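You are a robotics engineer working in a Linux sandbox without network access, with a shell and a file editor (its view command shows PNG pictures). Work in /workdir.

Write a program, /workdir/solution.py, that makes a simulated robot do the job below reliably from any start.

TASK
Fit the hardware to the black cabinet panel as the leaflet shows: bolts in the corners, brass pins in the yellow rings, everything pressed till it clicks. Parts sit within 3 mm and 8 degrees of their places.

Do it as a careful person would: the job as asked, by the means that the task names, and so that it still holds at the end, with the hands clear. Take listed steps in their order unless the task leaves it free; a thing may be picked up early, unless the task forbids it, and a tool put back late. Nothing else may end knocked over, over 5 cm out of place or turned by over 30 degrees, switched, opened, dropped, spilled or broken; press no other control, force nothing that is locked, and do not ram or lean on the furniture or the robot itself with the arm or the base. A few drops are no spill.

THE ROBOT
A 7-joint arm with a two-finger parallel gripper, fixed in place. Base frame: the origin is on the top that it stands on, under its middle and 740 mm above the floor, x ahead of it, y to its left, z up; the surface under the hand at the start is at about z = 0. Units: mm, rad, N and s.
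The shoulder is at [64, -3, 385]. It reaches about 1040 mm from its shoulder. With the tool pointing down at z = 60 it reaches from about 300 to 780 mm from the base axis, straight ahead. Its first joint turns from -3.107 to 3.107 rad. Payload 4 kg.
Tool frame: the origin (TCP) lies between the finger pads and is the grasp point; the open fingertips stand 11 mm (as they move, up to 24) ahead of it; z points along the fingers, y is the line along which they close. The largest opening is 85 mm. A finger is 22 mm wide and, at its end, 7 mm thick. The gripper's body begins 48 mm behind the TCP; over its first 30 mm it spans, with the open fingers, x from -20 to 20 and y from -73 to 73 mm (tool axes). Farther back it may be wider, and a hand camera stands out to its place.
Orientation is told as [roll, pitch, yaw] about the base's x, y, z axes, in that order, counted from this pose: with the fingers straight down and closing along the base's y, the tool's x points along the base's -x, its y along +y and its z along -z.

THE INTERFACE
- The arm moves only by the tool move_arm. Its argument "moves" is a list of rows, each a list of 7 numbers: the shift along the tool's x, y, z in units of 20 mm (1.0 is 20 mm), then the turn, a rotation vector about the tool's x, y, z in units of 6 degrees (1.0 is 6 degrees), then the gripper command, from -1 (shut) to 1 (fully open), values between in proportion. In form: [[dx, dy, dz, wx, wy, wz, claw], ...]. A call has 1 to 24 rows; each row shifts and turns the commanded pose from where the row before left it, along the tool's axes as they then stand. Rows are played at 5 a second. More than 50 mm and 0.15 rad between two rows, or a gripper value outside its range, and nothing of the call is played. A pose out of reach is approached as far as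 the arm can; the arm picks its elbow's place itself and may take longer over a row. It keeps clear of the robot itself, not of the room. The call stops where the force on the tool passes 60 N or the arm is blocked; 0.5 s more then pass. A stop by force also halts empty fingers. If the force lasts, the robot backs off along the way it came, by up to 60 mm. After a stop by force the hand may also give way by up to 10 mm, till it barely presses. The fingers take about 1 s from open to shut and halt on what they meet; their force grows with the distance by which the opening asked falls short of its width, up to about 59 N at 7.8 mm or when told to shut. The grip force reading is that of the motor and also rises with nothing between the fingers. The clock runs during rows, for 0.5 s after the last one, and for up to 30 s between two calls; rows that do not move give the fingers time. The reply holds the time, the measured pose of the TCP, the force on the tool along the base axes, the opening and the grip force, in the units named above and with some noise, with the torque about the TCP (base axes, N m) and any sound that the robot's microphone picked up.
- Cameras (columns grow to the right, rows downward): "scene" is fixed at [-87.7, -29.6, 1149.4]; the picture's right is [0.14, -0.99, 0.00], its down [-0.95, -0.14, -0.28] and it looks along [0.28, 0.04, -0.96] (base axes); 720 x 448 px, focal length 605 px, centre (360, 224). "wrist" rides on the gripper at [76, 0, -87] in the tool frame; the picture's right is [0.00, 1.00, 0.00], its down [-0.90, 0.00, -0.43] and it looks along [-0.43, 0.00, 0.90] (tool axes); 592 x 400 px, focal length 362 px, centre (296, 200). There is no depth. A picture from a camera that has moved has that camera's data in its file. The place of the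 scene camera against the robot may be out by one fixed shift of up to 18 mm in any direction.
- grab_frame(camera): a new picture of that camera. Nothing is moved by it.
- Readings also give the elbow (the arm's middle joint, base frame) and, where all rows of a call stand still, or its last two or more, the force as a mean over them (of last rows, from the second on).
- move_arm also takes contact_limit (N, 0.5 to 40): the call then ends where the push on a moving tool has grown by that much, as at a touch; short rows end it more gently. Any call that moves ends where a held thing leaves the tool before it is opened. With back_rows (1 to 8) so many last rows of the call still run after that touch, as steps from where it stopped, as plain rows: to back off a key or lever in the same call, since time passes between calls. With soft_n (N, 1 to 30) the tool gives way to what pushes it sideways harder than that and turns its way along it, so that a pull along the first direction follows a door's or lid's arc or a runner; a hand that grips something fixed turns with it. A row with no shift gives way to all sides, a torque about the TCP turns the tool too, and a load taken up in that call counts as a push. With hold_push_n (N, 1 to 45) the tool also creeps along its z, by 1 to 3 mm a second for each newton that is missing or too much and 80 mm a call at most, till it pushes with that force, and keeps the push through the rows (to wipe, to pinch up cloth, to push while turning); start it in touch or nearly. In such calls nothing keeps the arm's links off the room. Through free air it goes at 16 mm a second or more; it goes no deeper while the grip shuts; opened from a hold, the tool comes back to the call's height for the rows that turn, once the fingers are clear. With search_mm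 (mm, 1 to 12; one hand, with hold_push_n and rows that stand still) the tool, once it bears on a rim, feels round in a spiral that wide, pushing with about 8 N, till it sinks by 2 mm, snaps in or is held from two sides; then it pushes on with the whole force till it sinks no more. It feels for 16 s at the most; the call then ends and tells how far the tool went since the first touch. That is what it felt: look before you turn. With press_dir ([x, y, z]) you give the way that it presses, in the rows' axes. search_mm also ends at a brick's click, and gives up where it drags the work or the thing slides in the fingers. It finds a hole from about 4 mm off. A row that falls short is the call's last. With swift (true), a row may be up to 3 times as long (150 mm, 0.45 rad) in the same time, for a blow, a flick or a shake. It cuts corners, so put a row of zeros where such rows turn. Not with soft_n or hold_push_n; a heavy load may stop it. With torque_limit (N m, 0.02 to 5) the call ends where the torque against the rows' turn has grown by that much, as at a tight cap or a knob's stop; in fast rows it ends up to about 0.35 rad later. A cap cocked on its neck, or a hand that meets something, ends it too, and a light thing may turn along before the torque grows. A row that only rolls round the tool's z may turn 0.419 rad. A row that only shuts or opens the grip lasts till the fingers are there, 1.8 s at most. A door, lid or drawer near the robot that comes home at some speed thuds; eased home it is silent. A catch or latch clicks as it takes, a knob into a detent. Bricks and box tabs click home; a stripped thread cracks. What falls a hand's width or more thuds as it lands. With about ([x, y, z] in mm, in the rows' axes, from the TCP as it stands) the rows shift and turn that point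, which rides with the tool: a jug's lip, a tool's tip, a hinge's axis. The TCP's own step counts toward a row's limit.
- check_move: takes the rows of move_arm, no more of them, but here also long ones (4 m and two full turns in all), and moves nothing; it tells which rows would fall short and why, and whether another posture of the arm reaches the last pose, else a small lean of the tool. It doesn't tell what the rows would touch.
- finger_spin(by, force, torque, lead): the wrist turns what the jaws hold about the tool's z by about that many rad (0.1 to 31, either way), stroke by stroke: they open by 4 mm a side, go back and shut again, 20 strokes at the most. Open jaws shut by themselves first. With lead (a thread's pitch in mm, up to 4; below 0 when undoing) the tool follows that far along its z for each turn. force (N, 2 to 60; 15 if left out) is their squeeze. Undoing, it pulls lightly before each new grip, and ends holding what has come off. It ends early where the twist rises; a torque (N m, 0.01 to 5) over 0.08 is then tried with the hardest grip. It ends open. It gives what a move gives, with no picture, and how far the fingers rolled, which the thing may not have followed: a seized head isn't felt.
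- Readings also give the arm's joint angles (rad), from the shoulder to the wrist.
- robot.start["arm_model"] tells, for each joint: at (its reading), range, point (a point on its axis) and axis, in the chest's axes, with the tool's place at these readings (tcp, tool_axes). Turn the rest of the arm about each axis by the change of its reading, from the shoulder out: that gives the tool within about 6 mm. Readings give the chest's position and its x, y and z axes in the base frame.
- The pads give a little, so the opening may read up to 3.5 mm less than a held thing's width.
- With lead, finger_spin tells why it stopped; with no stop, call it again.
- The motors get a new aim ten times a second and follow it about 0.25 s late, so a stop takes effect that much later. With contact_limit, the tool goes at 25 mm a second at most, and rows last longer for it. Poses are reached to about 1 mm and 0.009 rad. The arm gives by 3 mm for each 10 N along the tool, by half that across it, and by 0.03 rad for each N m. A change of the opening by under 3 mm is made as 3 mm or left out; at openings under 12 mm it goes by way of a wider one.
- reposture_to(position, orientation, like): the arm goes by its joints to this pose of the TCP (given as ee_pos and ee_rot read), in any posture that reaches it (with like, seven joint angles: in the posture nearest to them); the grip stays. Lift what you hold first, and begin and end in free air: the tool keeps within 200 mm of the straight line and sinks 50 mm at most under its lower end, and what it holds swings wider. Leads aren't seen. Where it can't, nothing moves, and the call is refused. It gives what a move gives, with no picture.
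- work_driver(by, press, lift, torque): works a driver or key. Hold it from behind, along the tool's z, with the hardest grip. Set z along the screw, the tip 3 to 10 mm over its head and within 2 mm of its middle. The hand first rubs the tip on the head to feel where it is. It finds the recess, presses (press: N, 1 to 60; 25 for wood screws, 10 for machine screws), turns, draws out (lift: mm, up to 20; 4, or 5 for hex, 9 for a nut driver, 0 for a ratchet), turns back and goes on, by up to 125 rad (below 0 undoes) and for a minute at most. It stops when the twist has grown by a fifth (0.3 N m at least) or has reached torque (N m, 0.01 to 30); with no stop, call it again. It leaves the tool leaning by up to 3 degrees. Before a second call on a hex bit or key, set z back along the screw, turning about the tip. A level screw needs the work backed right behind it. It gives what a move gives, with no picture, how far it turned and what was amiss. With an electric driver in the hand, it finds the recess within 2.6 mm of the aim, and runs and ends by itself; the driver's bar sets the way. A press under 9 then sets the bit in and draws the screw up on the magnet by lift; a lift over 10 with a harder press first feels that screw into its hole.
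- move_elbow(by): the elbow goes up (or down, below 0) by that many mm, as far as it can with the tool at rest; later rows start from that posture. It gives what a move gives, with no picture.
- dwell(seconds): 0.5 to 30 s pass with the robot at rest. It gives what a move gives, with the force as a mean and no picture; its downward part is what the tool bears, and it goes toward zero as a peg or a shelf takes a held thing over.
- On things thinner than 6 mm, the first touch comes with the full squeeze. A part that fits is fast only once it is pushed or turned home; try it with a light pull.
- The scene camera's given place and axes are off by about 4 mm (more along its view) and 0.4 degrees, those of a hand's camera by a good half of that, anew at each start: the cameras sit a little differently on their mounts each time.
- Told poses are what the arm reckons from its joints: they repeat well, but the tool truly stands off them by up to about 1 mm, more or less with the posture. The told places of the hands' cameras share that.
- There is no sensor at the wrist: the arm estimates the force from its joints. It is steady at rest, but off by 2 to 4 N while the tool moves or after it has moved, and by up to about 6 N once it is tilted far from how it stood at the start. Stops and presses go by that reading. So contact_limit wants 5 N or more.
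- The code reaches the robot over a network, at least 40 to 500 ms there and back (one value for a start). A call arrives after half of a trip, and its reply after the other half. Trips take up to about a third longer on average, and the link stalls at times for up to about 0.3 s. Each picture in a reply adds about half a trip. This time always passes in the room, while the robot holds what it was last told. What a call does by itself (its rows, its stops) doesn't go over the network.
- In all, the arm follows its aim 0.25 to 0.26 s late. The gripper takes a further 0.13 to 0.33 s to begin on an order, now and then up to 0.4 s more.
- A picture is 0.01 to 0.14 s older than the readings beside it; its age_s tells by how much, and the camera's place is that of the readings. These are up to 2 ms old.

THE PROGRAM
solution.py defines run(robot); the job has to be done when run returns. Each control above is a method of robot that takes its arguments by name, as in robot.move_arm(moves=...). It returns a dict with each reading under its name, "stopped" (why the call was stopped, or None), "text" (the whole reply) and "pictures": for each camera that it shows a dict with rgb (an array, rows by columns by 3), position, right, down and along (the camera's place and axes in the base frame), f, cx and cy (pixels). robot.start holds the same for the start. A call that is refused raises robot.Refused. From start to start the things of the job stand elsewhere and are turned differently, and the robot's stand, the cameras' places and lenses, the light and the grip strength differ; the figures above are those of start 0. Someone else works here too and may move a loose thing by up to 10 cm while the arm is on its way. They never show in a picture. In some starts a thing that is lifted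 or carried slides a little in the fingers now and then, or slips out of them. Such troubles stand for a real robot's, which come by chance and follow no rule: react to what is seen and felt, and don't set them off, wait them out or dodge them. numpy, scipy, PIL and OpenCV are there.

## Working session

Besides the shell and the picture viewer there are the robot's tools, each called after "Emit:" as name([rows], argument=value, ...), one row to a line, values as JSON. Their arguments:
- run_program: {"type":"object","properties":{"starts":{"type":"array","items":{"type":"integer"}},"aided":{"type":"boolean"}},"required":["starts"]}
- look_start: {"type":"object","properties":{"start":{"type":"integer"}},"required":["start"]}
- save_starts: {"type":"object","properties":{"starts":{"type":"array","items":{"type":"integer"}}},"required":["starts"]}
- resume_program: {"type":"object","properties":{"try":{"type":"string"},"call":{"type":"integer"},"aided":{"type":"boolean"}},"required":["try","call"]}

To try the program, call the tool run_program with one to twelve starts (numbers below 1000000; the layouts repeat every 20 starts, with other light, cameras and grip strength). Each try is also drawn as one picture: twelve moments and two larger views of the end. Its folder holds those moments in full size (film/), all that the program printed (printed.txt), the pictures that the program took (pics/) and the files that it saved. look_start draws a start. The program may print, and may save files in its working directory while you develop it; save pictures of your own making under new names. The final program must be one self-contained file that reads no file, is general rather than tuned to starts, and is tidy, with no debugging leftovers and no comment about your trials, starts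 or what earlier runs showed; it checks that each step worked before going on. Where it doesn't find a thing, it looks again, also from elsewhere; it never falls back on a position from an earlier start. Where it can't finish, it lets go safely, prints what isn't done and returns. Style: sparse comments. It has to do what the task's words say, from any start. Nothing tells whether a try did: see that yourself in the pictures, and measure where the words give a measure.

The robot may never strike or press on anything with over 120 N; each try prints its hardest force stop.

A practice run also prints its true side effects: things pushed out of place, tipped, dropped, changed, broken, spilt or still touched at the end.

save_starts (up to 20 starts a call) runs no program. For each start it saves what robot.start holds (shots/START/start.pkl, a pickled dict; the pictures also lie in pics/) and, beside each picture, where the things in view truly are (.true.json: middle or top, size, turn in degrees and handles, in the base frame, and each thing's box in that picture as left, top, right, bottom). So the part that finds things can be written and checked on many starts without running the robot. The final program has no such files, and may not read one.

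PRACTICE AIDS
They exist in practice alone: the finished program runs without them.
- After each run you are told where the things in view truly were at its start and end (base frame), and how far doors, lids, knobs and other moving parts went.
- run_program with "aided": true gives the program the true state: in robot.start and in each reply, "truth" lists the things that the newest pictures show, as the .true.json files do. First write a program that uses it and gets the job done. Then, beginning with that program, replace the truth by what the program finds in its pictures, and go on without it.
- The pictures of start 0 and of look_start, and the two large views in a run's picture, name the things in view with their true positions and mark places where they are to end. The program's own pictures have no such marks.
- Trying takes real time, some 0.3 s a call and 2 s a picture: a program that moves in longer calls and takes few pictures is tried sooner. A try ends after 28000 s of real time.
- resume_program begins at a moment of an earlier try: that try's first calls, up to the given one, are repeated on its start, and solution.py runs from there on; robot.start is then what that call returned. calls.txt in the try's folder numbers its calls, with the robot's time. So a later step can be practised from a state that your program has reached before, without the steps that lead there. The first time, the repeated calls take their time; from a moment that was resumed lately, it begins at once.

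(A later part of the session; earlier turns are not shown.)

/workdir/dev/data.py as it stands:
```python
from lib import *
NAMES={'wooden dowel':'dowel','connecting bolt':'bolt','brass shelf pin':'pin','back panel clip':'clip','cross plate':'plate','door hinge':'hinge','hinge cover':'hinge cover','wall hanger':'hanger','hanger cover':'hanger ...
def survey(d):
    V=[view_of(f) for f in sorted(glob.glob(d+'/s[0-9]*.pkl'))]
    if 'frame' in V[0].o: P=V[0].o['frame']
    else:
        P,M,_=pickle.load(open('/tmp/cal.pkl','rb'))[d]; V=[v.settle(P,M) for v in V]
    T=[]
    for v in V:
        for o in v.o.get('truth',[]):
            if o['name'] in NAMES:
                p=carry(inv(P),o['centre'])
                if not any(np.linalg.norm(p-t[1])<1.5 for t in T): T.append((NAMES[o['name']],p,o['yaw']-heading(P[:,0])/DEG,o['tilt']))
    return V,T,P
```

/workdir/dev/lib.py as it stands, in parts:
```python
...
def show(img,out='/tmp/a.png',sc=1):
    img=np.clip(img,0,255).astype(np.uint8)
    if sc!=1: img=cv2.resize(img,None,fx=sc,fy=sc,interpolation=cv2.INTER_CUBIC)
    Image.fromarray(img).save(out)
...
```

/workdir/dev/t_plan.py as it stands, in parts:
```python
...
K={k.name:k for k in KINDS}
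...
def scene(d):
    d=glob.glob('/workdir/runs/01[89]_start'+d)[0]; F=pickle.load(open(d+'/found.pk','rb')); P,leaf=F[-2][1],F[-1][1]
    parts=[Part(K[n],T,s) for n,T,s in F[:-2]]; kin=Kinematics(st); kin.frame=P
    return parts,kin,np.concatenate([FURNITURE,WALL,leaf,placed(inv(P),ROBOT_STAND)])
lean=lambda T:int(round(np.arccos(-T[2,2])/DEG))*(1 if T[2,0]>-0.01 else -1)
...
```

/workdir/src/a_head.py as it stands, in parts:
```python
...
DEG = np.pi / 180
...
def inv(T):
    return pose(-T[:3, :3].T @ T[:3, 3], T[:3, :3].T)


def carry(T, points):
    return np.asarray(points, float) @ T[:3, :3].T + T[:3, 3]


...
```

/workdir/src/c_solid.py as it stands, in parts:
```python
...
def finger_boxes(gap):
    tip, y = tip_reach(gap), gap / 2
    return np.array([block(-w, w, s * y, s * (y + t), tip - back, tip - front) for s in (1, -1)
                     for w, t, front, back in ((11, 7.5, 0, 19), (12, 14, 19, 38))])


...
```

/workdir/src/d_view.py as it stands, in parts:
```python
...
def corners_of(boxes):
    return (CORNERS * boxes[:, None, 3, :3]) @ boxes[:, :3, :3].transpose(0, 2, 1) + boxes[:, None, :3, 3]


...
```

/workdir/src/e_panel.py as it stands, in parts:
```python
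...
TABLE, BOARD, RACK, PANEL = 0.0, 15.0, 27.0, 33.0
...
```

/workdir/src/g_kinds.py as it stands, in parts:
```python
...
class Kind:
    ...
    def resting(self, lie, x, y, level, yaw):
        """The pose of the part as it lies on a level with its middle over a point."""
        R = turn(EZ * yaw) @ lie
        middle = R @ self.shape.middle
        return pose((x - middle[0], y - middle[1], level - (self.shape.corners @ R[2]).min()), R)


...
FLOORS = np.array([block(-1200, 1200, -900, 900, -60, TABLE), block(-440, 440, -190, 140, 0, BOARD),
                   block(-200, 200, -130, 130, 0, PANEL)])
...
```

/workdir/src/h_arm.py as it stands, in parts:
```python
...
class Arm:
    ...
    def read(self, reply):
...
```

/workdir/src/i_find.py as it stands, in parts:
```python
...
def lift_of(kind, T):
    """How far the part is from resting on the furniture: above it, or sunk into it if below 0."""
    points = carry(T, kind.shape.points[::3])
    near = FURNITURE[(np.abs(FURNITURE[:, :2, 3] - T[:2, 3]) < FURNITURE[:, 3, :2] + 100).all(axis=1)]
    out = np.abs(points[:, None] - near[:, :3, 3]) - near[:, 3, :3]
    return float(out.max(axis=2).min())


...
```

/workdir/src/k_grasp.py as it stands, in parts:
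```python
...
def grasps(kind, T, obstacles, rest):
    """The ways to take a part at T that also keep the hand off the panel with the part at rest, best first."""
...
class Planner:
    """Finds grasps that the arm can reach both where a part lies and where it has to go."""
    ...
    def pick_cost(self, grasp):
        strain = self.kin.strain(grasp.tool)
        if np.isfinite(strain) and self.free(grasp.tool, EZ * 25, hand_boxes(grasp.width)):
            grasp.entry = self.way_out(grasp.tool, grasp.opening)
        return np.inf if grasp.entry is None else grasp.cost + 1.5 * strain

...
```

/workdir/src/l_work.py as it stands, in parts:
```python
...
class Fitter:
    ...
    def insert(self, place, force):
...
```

View /workdir/start0/pics/000_scene.png

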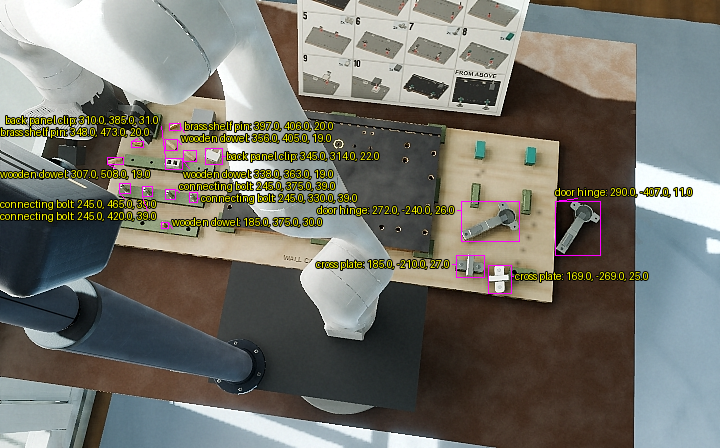

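```bash
cd /workdir && python - <<'E'
import re
s=open('src/c_solid.py').read()
s=s.replace("for w, t, front, back in ((11, 7.5, 0, 19), (12, 14, 19, 38))])","for w, t, front, back in ((11, 7, 0, 19), (9, 12.5, 5, 19), (12, 14, 19, 38))])")
open('src/c_solid.py','w').write(s)
E
cat dev/both.sh; time sh dev/both.sh dev/t_plan.py; grep -h -A14 "floor lift" runs/020_start225/log.txt | grep -v "^   !" | cut -c1-110 | head -90
```

```text
export OMP_NUM_THREADS=1; (python3 $1 200 201 202 203 204 205 206 207 208 209 > /tmp/o1 2>&1 &  python3 $1 210 211 212 213 214 215 216 217 218 219 > /tmp/o2 2>&1; wait); cat /tmp/o1 /tmp/o2
200 do: 1.9 8.3(-30,60)>6.8 7.0(-30,60)>6.5 5.0(-20,70)>6.5 bo: 1.4 1.4 1.8(-10,-10) 1.4 pi: inf>inf inf>6.9 cl: 1.3 inf>2.7 pl: 2.3(-10,-10) 4.4(1,-30) hi: 2.8(-15,-10) inf>2.6 hico: 2.1(-9,-10) 2.9(-20,-20) ha: 1.7 hac: 1.5 5s
201 do: 1.9 1.9 7.0(-30,60)>6.5 inf>6.5 bo: 1.4 1.4 1.7(-11,-10) 1.4 pi: inf>6.9 inf>inf cl: 1.3 inf>2.8 pl: 2.3(-10,-10) 4.4(33,-20) hi: 3.0 2.3(-24,-30) hico: 1.7 2.6(-20,-20) ha: 1.6 hac: 1.5 5s
202 do: 1.8 1.9 inf>inf inf>7.3 bo: 1.5 1.4 1.7(-11,-10) 1.4 pi: inf>inf inf>8.5 cl: 1.3 inf>9.7 pl: 2.7(-21,-20) 4.2(33,-20) hi: 2.7(-15,-10) inf>2.6 hico: 2.2(-10,-10) 2.5(-20,-20) ha: 1.7 hac: 1.5 6s
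203 do: 2.6(-20,-20) 7.5(-30,60)>7.3 inf>6.7 inf>6.6 bo: 2.1(-20,-20) 1.4 1.7(-11,-10) 1.7(-11,-10) pi: inf>7.1 inf>7.0 cl: 1.3 inf>3.2 pl: 3.7(-20,-20) 1.8 hi: 2.0(-20,-20) 1.4 hico: 2.6(-20,-20) 1.7 ha: 1.7 hac: 1.5 5s
204 do: inf>inf 7.7(-30,60)>6.5 7.4(-30,60)>6.5 inf>6.5 bo: 1.4 1.4 1.9(-10,-10) 1.4 pi: inf>inf inf>inf cl: 1.3 inf>3.2 pl: 2.3(-10,-10) 3.0(-10,-30) hi: 1.8(-10,-10) 2.0(-20,-20) hico: 2.0(-10,-10) 2.6(-20,-20) ha: 1.7 hac: 1.5 5s
205 do: 1.9 5.4(-20,70)>6.5 6.5(60,-30)>6.6 inf>inf bo: 1.4 1.4 1.8(-10,-10) 1.4 pi: inf>7.0 inf>inf cl: 1.4 inf>2.6 pl: 2.3(-10,-10) 3.2(-30,-30) hi: 2.3(-8,0) 2.0(-24,-20) hico: 2.0(-10,-10) 2.5(-20,-20) ha: 1.7 hac: 1.5 5s
206 do: 1.9 inf>6.5 7.6(-30,60)>6.7 inf>6.5 bo: 1.4 1.4 1.7(-11,-10) 1.4 pi: inf>7.8 inf>inf cl: 1.3 1.3 pl: 2.3(-11,-10) 4.2(-51,-20) hi: 1.5 2.1(-25,-20) hico: 1.7 3.7(-10,-10) ha: 1.7 hac: 1.5 5s
207 do: inf>7.4 7.2(-30,60)>6.7 inf>6.6 7.0(-30,60)>6.6 bo: 1.4 1.4 2.1(-20,-20) 1.4 pi: inf>inf inf>inf cl: 1.3 inf>2.6 pl: 2.5 3.7(-22,-20) hi: 1.5 inf>2.6 hico: 1.7 2.5(-20,-20) ha: 1.7 hac: 1.5 5s
208 do: 2.6(-20,-20) 2.6(-19,-20) 7.8(-30,60)>6.6 inf>6.6 bo: 2.1(-21,-20) 1.4 1.4 1.7(-11,-10) pi: inf>7.0 5.1(1,-20)>inf cl: inf>2.8 inf>9.0 pl: 3.7(-20,-20) inf>3.3 hi: 5.2(-25,-20)>3.4 1.4 hico: 2.5(-20,-20) 1.8 ha: 1.8(-30,0) hac: 1.5 6s
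209 do: 7.6(-30,60)>6.6 inf>inf inf>inf inf>inf bo: 1.4 1.4 2.0(-20,-20) 1.4 pi: inf>7.0 inf>7.0 cl: 1.4 inf>2.6 pl: 2.2(-31,0) inf>inf hi: 1.5 inf>2.6 hico: 1.7 inf>7.5 ha: inf>3.2 hac: 1.5 6s
210 do: 2.5(-10,-10) inf>7.0 5.4(-20,70)>6.6 inf>7.9 bo: 2.0(-20,-20) 1.8(-10,-10) 1.4 1.7(-10,-10) pi: inf>inf 10.0(-54,40)>7.2 cl: 1.4 1.3 pl: 3.6(-20,-20) 1.8 hi: 2.0(-20,-20) 1.5 hico: 2.5(-20,-20) 1.7 ha: 1.7 hac: 2.1 5s
211 do: 2.6(-20,-20) inf>6.8 8.2(-30,60)>6.6 7.7(-30,60)>6.6 bo: 2.0(-20,-20) 1.4 1.7(-11,-10) 1.7(-11,-10) pi: inf>inf inf>inf cl: 1.3 inf>inf pl: 3.7(-20,-20) 2.3(-31,0) hi: 2.0(-20,-20) 1.4 hico: 2.6(-20,-20) 1.7 ha: 1.7 hac: 1.5 5s
212 do: 2.3(-10,-10) 7.1(-30,60)>6.6 inf>inf inf>6.6 bo: 2.1(-21,-20) 1.7(-11,-10) 1.4 1.7(-10,-10) pi: inf>7.5 inf>inf cl: 1.4 1.3 pl: 3.7(-20,-20) 2.0 hi: 2.0(-20,-20) 1.4 hico: 2.6(-20,-20) 1.7 ha: 1.7 hac: 1.5 5s
213 do: 1.9 1.9 inf>6.5 inf>inf bo: 1.4 1.4 1.9(-9,-10) 1.4 pi: inf>6.9 inf>inf cl: 1.3 inf>2.6 pl: 2.2(-10,-10) 3.6(-20,-20) hi: 1.8(-10,-10) 2.0(-20,-20) hico: 2.1(-10,-10) 2.5(-20,-20) ha: 3.3(-15,20) hac: 1.5 6s
214 do: 1.9 1.9 inf>6.6 inf>6.7 bo: 1.4 1.4 2.0(-20,-20) 1.4 pi: inf>7.0 inf>7.0 cl: 1.3 inf>2.6 pl: 2.0 3.2(-30,-30) hi: 1.4 inf>2.6 hico: 1.7 2.7(-20,-20) ha: 1.7 hac: 1.5 6s
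215 do: 6.8(50,-40)>6.5 inf>6.8 7.5(-30,60)>6.5 inf>inf bo: 1.4 1.4 2.0(-21,-20) 1.4 pi: inf>inf inf>inf cl: 1.3 inf>2.6 pl: 2.4(-45,0) 3.5(36,-30) hi: 1.5 2.0(-20,-20) hico: 1.7 2.5(-20,-20) ha: inf>3.2 hac: 1.5 6s
216 do: 2.3(-10,-10) inf>7.4 inf>6.6 7.1(-30,60)>6.6 bo: 2.0(-19,-20) 1.4 1.7(-10,-10) 1.7(-10,-10) pi: inf>inf inf>inf cl: 1.3 1.3 pl: 3.6(-20,-20) 2.0 hi: 2.0(-20,-20) 1.5 hico: 2.7(-20,-20) 1.7 ha: 2.2(-36,-10) hac: 1.5 5s
217 do: 2.3(-10,-10) 2.5(-10,-10) 2.6(-20,-20) inf>7.5 bo: 2.0(-20,-20) 1.4 1.7(-10,-10) 1.7(-10,-10) pi: inf>7.0 inf>7.0 cl: 1.4 inf>9.6 pl: 3.6(-20,-20) 2.3(-31,0) hi: 2.0(-20,-20) 1.9 hico: 2.5(-20,-20) 1.7 ha: 1.6 hac: 1.5 6s
218 do: 1.9 6.9(-30,60)>6.6 inf>6.6 7.6(50,-40)>7.0 bo: 1.4 1.4 2.0(-20,-20) 1.4 pi: inf>inf inf>7.0 cl: 1.3 inf>inf pl: 2.2(-31,0) 5.9(-9,-40)>5.1 hi: 2.7(-15,-20) 2.0(-25,-20) hico: 1.7 4.7(-20,-20)>7.5 ha: 1.6 hac: 1.5 6s
219 do: 1.9 7.6(-30,60)>6.6 inf>inf 8.2(-40,50)>7.2 bo: 1.4 1.4 1.7(-11,-10) inf>7.1 pi: inf>6.8 inf>6.9 cl: 1.3 inf>4.1 pl: 2.7(-18,-20) inf>5.6 hi: 1.9(-10,-10) inf>2.6 hico: 2.2(-10,-10) 2.6(-20,-20) ha: 1.8(-25,0) hac: 1.5 7s
floor lift 0.0 lean 0
    push h 12.7 aim 12.8 F [-1.0  0.0  0.0] xy [0.1 0.3] gap 7.9
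    push h 11.5 aim 11.3 F [-0.0  0.0  1.0] xy [-0.1  0.6] gap 7.9
    push h 11.4 aim 9.8 F [1.0 1.0 5.0] xy [-0.2  0.6] gap 7.9
    push h 10.2 aim 8.3 F [1.0 1.0 4.0] xy [0.2 0.7] gap 7.9
    push h 9.6 aim 6.8 F [3.0 2.0 7.0] xy [-0.2  0.7] gap 7.9
    push h 9.1 aim 5.3 F [2.0 2.0 8.0] xy [0.0 0.4] gap 7.9
    push h 8.6 aim 3.8 F [ 2.0  4.0 11.0] xy [-0.1  0.2] gap 7.9
    push h 6.7 aim 2.3 F [ 3.0  4.0 10.0] xy [0.0 0.4] gap 7.9
    push h 6.5 aim 0.8 F [ 3.0  3.0 14.0] xy [0.0 0.3] gap 7.9
    push h 6.2 aim -0.7 F [ 3.0  3.0 17.0] xy [0.0 0.3] gap 7.9
    push h 5.8 aim -2.2 F [ 4.0  3.0 19.0] xy [-0.1  0.3] gap 7.9
    push h 5.5 aim -3.7 F [ 4.0  3.0 22.0] xy [-0.1  0.3] gap 7.9
    push h 5.1 aim -4.7 F [ 4.0  3.0 24.0] xy [0.0 0.3] gap 7.9
    push h 4.8 aim -5.7 F [ 5.0  3.0 27.0] xy [-0.1  0.1] gap 7.9
--
floor lift 0.0 lean 2
    push h 10.2 aim 10.3 F [-2.0 -2.0 -0.0] xy [-0.1  0.0] gap 7.7
    push h 9.4 aim 8.8 F [-1.0 -3.0  2.0] xy [-0.2  0.1] gap 7.7
    push h 7.9 aim 7.3 F [-0.0 -2.0  3.0] xy [-0.2 -0.2] gap 7.7
    push h 7.1 aim 5.8 F [ 0.0 -3.0  4.0] xy [-0.3 -0.1] gap 7.7
    push h 6.2 aim 4.3 F [ 1.0 -3.0  5.0] xy [-0.1 -0.3] gap 7.7
    push h 5.5 aim 2.8 F [ 1.0 -4.0  8.0] xy [-0.2 -0.3] gap 7.7
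    push h 4.8 aim 1.3 F [ 1.0 -4.0 10.0] xy [-0.2 -0.1] gap 7.7
    push h 3.2 aim -0.2 F [ 0.0 -3.0 10.0] xy [-0.4  0.0] gap 7.7
    push h 1.8 aim -1.7 F [-0.0 -4.0 10.0] xy [-0.2 -0.3] gap 7.7
CHECK clicked bolt fit [-0.3 -0.2  1.6] tilt 1.5 0.63 truth (array([-1.1,  0.9,  0.6]), 0, -60) w038
===== pin [  0.0 -93.0]
   reposture [ 1.3  0.9  1.0  1.7 -1.0  0.9 -1.3] [ 0.8  0.7 -0.0  1.7  0.1  0.6 -2.2]
locate pin [-279.1  130.0   19.9] 0.53 -> True [-278.9  129.5   19.7] 0.55 tilt 95 views 40 41
--
floor lift 0.1 lean 1
    push h 9.8 aim 9.4 F [ 2.0 -0.0 -1.0] xy [-1.2  0.4] gap 14.1
    push h 8.1 aim 7.9 F [-0.0  0.0  0.0] xy [-0.8  0.2] gap 14.1
    push h 7.0 aim 6.4 F [-1.0  0.0  1.0] xy [-0.8  0.2] gap 14.1
    push h 5.5 aim 4.9 F [-2.0  0.0  1.0] xy [-0.5  0.1] gap 14.1
    push h 4.6 aim 3.4 F [-3.0  0.0  1.0] xy [-0.4  0.3] gap 14.1
    push h 3.2 aim 1.9 F [-3.0 -0.0  1.0] xy [-0.3  0.4] gap 14.1
    push h 2.0 aim 0.4 F [-4.0  0.0  2.0] xy [-0.1  0.4] gap 14.1
    push h 1.9 aim -1.1 F [-3.0  1.0  4.0] xy [-0.1  0.3] gap 14.1
    push h 1.7 aim -2.6 F [-3.0 -0.0  9.0] xy [-0.1  0.3] gap 14.1
    push h 1.6 aim -4.1 F [-3.0 -1.0 11.0] xy [-0.1  0.4] gap 14.1
    push h 1.6 aim -5.6 F [-3.0 -1.0 14.0] xy [-0.1  0.5] gap 14.1
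    push h 0.8 aim -7.1 F [-4.0 -1.0 16.0] xy [-0.8  0.3] gap 14.1
CHECK clicked clip fit [0.3 0.2 0.0] tilt 1.1 0.82 truth (array([0.5, 0.7, 0.3]), 0, 0) w050
--
floor lift 0.6 lean 9
    push h 10.7 aim 10.4 F [-1.0  1.0  1.0] xy [0.4 0.1] gap 40.0
    push h 10.4 aim 8.9 F [-1.0  2.0  4.0] xy [0.5 0.2] gap 40.0
    push h 7.2 aim 7.4 F [-1.0  3.0  1.0] xy [ 0.5 -0.0] gap 40.0
    push h 6.5 aim 5.9 F [1.0 3.0 2.0] xy [ 0.3 -0.1] gap 40.0
    push h 4.5 aim 4.4 F [1.0 3.0 2.0] xy [ 0.4 -0.1] gap 40.0
    push h 3.6 aim 2.9 F [1.0 3.0 2.0] xy [0.2 0.1] gap 40.0
    push h 2.5 aim 1.4 F [1.0 3.0 4.0] xy [ 0.1 -0.1] gap 40.0
    push h 2.4 aim -0.1 F [1.0 3.0 7.0] xy [ 0.1 -0.1] gap 40.0
    push h 2.1 aim -1.6 F [ 0.0  2.0 14.0] xy [0.0 0.0] gap 40.0
    push h 2.0 aim -3.1 F [ 0.0  2.0 17.0] xy [0.0 0.0] gap 40.0
    push h 2.0 aim -4.6 F [ 0.0  2.0 21.0] xy [-0.1  0.0] gap 40.0
    push h 1.7 aim -6.1 F [ 1.0  1.0 26.0] xy [-0.2 -0.2] gap 40.0
   reposture [ 0.2  0.7 -0.8  2.3  0.8  0.6  0.3] [ 0.7  0.5 -0.0  2.3 -0.1  0.4  1.2]
CHECK started plate fit [-0.1 -0.3  1.9] tilt 0.6 0.62 truth (array([-1.1, -0.3,  0.6]), 0, 0) w056
--
floor lift 0.0 lean 11
    push h 7.4 aim 7.3 F [ 0.0  0.0 -0.0] xy [-0.3 -0.3] gap 18.0
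    push h 6.3 aim 5.8 F [-1.0 -0.0 -0.0] xy [-0.3  0.0] gap 18.0
    push h 5.3 aim 4.3 F [-2.0 -1.0  2.0] xy [ 0.2 -0.2] gap 18.0
    push h 5.3 aim 2.8 F [-2.0 -3.0  7.0] xy [ 0.2 -0.2] gap 18.0
    push h 5.2 aim 1.3 F [-2.0 -3.0  9.0] xy [ 0.1 -0.2] gap 18.0
    push h 1.8 aim -0.2 F [-3.0 -4.0  4.0] xy [-0.1 -0.8] gap 18.0
    push h 1.6 aim -1.7 F [-3.0 -4.0 10.0] xy [-0.0 -0.8] gap 18.0
    push h 1.5 aim -3.2 F [-3.0 -4.0 13.0] xy [-0.0 -0.8] gap 18.0
    push h 1.4 aim -4.7 F [-4.0 -6.0 19.0] xy [ 0.1 -0.7] gap 18.0
    push h 1.2 aim -6.1 F [-4.0 -7.0 22.0] xy [-0.1 -0.8] gap 18.0
    push h 0.5 aim -7.1 F [-4.0 -9.0 23.0] xy [-0.3 -0.7] gap 18.0
   reposture [ 0.3  0.7 -0.9  2.3  0.9  0.7  0.5] [ 0.9  0.5 -0.0  2.4 -0.0  0.4  1.5]
CHECK clicked hinge fit [-0.4  0.5  2.0] tilt 0.8 0.55 truth (array([-1.2,  0.9,  0.1]), 0, 0) w064
--
floor lift 0.0 lean 11
    push h 4.8 aim 5.3 F [ 0.0  1.0 -1.0] xy [0.2 0.1] gap 18.0
    push h 3.9 aim 3.8 F [ 1.0  1.0 -1.0] xy [0.2 0.1] gap 18.0
    push h 3.4 aim 2.3 F [3.0 0.0 4.0] xy [0.1 0.5] gap 18.0
    push h 3.3 aim 0.8 F [4.0 2.0 8.0] xy [0.1 0.4] gap 18.0
    push h 3.3 aim -0.7 F [ 4.0  2.0 11.0] xy [0.1 0.4] gap 18.0
    push h 3.2 aim -2.2 F [ 4.0  2.0 13.0] xy [0.1 0.3] gap 18.0
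    push h 3.0 aim -3.7 F [ 4.0  1.0 19.0] xy [0.1 0.3] gap 18.0
    push h 2.0 aim -5.2 F [ 5.0  0.0 20.0] xy [ 0.1 -0.1] gap 18.0
   reposture [ 0.4  0.6 -0.6  2.3  0.6  0.6  0.9] [ 0.8  0.5 -0.0  2.3  0.0  0.5  1.5]
CHECK clicked hinge cover fit [1.6 0.1 1.0] tilt 4.1 0.72 truth (array([-1.1,  0.7,  0.5]), 0, 0) w070
===== hanger [135.0  66.0]
   reposture [ 0.6  0.9 -0.6  2.3 -0.5 -0.9  0.1] [ 1.0  0.8 -0.0  2.3 -0.2 -0.8 -0.5]
real	0m55.833s
user	1m48.230s
sys	0m0.381s
```

```bash
cd /workdir && cat > dev/t_map.py <<'E'
from t_plan import *
S=1.55
def draw(d,x0=-500,x1=-190,y0=-230,y1=170):
    parts,kin,fixed=scene(d)
    im=np.full((int((y1-y0)*S),int((x1-x0)*S),3),255,np.uint8)
    P=lambda p:np.round(np.column_stack([(p[:,0]-x0)*S,(y1-p[:,1])*S])).astype(np.int32)
    for c in sorted(corners_of(fixed),key=lambda c:c[:,2].max()):
        z=c[:,2].max()
        if z<=0 or z>1300: continue
        if z<35: cv2.fillConvexPoly(im,cv2.convexHull(P(c)),(235,225,200) if z<16 else (150,200,150))
        else: cv2.polylines(im,[cv2.convexHull(P(c))],True,(90,90,90))
    for p in parts:
        col={'dowel':(170,110,40),'pin':(230,0,0)}.get(p.kind.name,(90,90,200))
        for piece in p.kind.shape.pieces: cv2.fillConvexPoly(im,cv2.convexHull(P(carry(p.T,piece))),col)
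    b=inv(kin.frame)[:3,3]
    cv2.putText(im,d+' base %d,%d'%(b[0],b[1]),(5,18),0,0.6,(0,0,0),1)
    return im
ims=[draw(d) for d in sys.argv[1:]]
n=4
while len(ims)%n: ims.append(ims[0]*0)
show(np.vstack([np.hstack(ims[i:i+n]) for i in range(0,len(ims),n)]))
E
python dev/t_map.py 200 201 202 204 205 207 209 211
```

```text
(no output)
```

View /tmp/a.png

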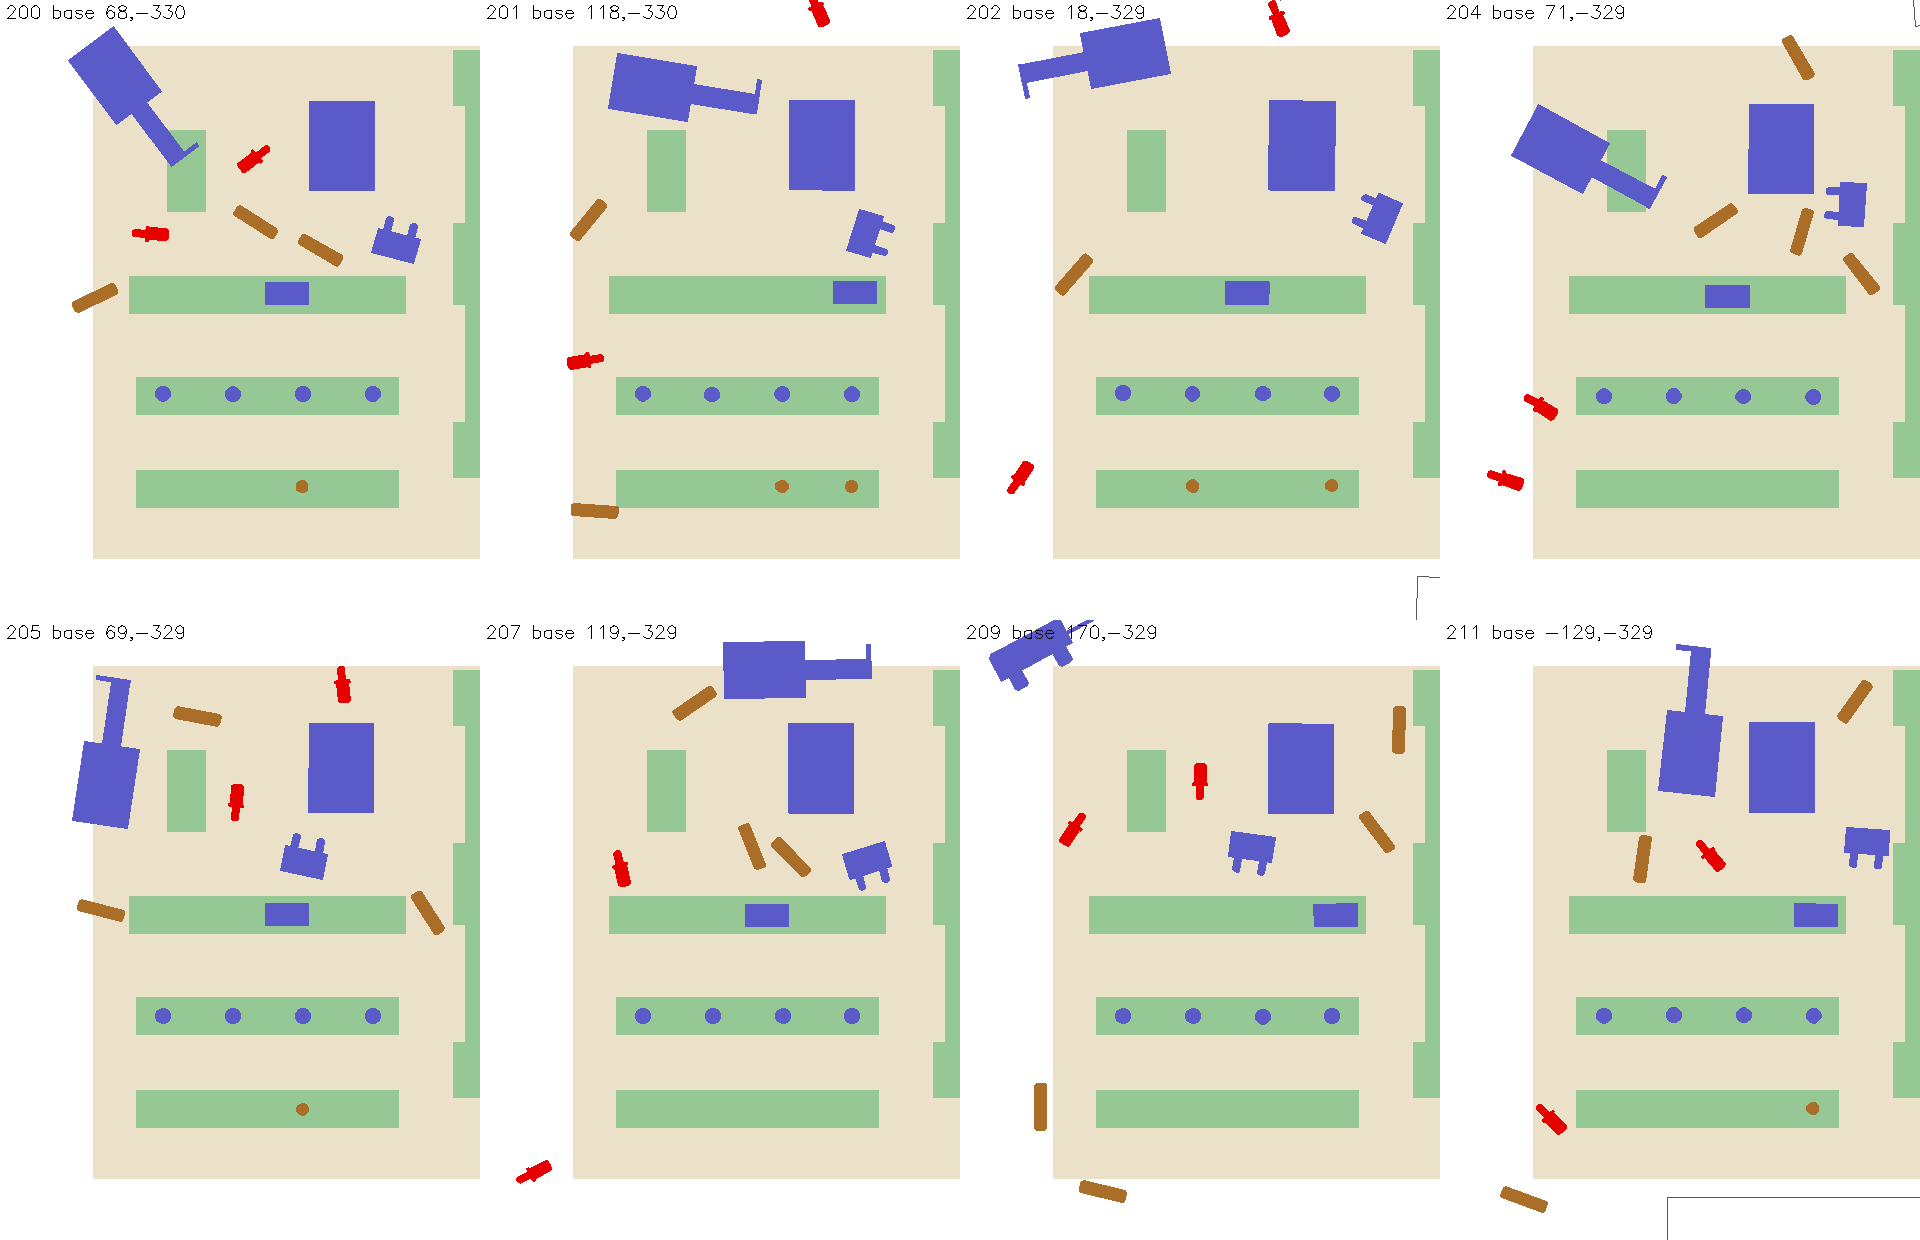

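```bash
cd /workdir && cat > /tmp/t.py <<'E'
import sys; sys.path.insert(0,'/workdir/dev')
from t_plan import *
for d in ['200','204','207','211','209']:
    parts,kin,fixed=scene(d)
    for kind in (K['pin'],K['dowel']):
      for part in [p for p in parts if p.kind is kind and p.T[2,2]<0.9]:
        pl=Planner(kin,np.concatenate([fixed]+[p.boxes for p in parts if p is not part and (kind.name=='dowel' or p.kind.name not in('dowel','bolt'))]))
        rest=kind.resting(kind.lies[0],0,0,PANEL,0)
        gs=grasps(kind,part.T,pl.obstacles,rest); g0=grasps(kind,part.T,FLOORS,rest)
        print(d,kind.name,part.middle,'tilt %.0f'%(np.arccos(part.T[2,2])/DEG),'lift %.1f'%lift_of(kind,part.T),len(g0),len(gs),[(lean(g.tool),round(g.cost,1),round(pl.pick_cost(g),1)) for g in gs[:4]])
E
python /tmp/t.py | sed 's/np.float64//g'
```

```text
200 pin [-403.37   19.44   19.7 ] tilt 94 lift 0.0 6 0 []
200 pin [-336.14   68.2    19.81] tilt 94 lift 0.1 6 6 [(-6, (3.3), (3.3)), (6, (3.3), (3.3)), (-16, (4.1), (4.2)), (16, (4.1), (4.2))]
200 dowel [-293.51    8.93   18.88] tilt 90 lift 0.0 28 20 [(0, (3.2), inf), (0, (3.2), (3.2)), (0, (3.2), (3.2)), (0, (3.2), inf)]
200 dowel [-335.39   26.88   18.91] tilt 90 lift 0.0 28 28 [(0, (2.3), inf), (0, (2.3), (2.3)), (0, (2.3), (2.3)), (0, (2.3), inf)]
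200 dowel [-439.03  -21.83   18.91] tilt 90 lift 0.0 28 24 [(0, (2.2), (2.2)), (0, (2.2), (2.2)), (0, (2.2), (2.2)), (0, (2.2), (2.2))]
204 pin [-435.52  -91.67   19.82] tilt 95 lift 0.1 6 0 []
204 pin [-458.36 -138.92    4.83] tilt 94 lift 0.1 0 0 []
204 dowel [-228.65   -6.36   18.84] tilt 90 lift 0.0 28 0 []
204 dowel [-269.1   133.09   18.89] tilt 90 lift 0.0 28 28 [(0, (2.2), inf), (0, (2.2), (2.2)), (0, (2.2), (2.2)), (0, (2.2), inf)]
204 dowel [-322.45   27.98   18.86] tilt 90 lift 0.0 28 24 [(0, (2.3), (2.3)), (0, (2.3), (2.3)), (0, (2.3), (2.3)), (0, (2.3), (2.3))]
204 dowel [-266.7    20.86   18.89] tilt 90 lift 0.1 28 28 [(0, (2.2), (2.2)), (0, (2.2), (2.2)), (0, (2.2), (2.2)), (0, (2.2), (2.2))]
207 pin [-465.7  -186.43    4.7 ] tilt 95 lift 0.0 0 0 []
207 pin [-409.32   10.28   19.8 ] tilt 94 lift 0.1 6 0 []
207 dowel [ -33.43 -149.9    18.9 ] tilt 90 lift -0.0 28 16 [(0, (2.2), inf), (0, (2.2), inf), (0, (2.2), inf), (0, (2.2), inf)]
207 dowel [-324.59   24.2    18.87] tilt 90 lift 0.0 28 18 [(0, (2.7), (2.7)), (0, (2.7), (2.7)), (0, (2.7), (2.7)), (0, (2.7), (2.7))]
207 dowel [-299.7    17.26   18.97] tilt 90 lift 0.1 28 20 [(0, (2.8), (2.8)), (0, (2.8), inf), (0, (2.8), inf), (0, (2.8), (2.8))]
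207 dowel [-361.92  116.61   18.96] tilt 90 lift 0.1 28 24 [(0, (2.3), (2.3)), (0, (2.3), (2.3)), (0, (2.3), (2.3)), (0, (2.3), (2.3))]
211 pin [-429.14 -151.23   19.78] tilt 94 lift 0.1 6 0 []
211 pin [-326.26   18.61   19.82] tilt 95 lift 0.1 6 0 []
211 dowel [-446.07 -203.49    3.83] tilt 90 lift 0.0 16 10 [(0, (2.9), (2.9)), (0, (2.9), (2.9)), (0, (3.2), inf), (0, (3.2), inf)]
211 dowel [-369.55   16.01   18.87] tilt 90 lift 0.0 28 28 [(0, (2.2), (2.2)), (0, (2.2), (2.2)), (0, (2.2), (2.2)), (0, (2.2), (2.2))]
211 dowel [-232.52  117.71   18.94] tilt 90 lift 0.1 28 26 [(0, (2.2), (2.2)), (0, (2.2), (2.2)), (0, (2.2), (2.2)), (0, (2.2), (2.2))]
209 pin [-345.36   66.12   19.75] tilt 94 lift 0.1 6 6 [(-6, (3.3), (3.3)), (6, (3.3), (3.3)), (-16, (4.2), (4.2)), (16, (4.2), (4.2))]
209 pin [-427.08   35.46   19.81] tilt 94 lift 0.1 6 6 [(-6, (3.3), (3.3)), (6, (3.3), (3.3)), (-16, (4.1), (4.1)), (16, (4.1), (4.1))]
209 dowel [-231.24   33.53   18.82] tilt 90 lift -0.0 28 28 [(0, (2.4), (3.8)), (0, (2.4), (2.4)), (0, (2.4), (2.4)), (0, (2.4), (3.8))]
209 dowel [-217.16   99.48   18.9 ] tilt 90 lift 0.0 0 0 []
209 dowel [-448.33 -144.      3.91] tilt 90 lift 0.0 0 0 []
209 dowel [-408.11 -198.48    3.84] tilt 90 lift 0.0 0 0 []
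```

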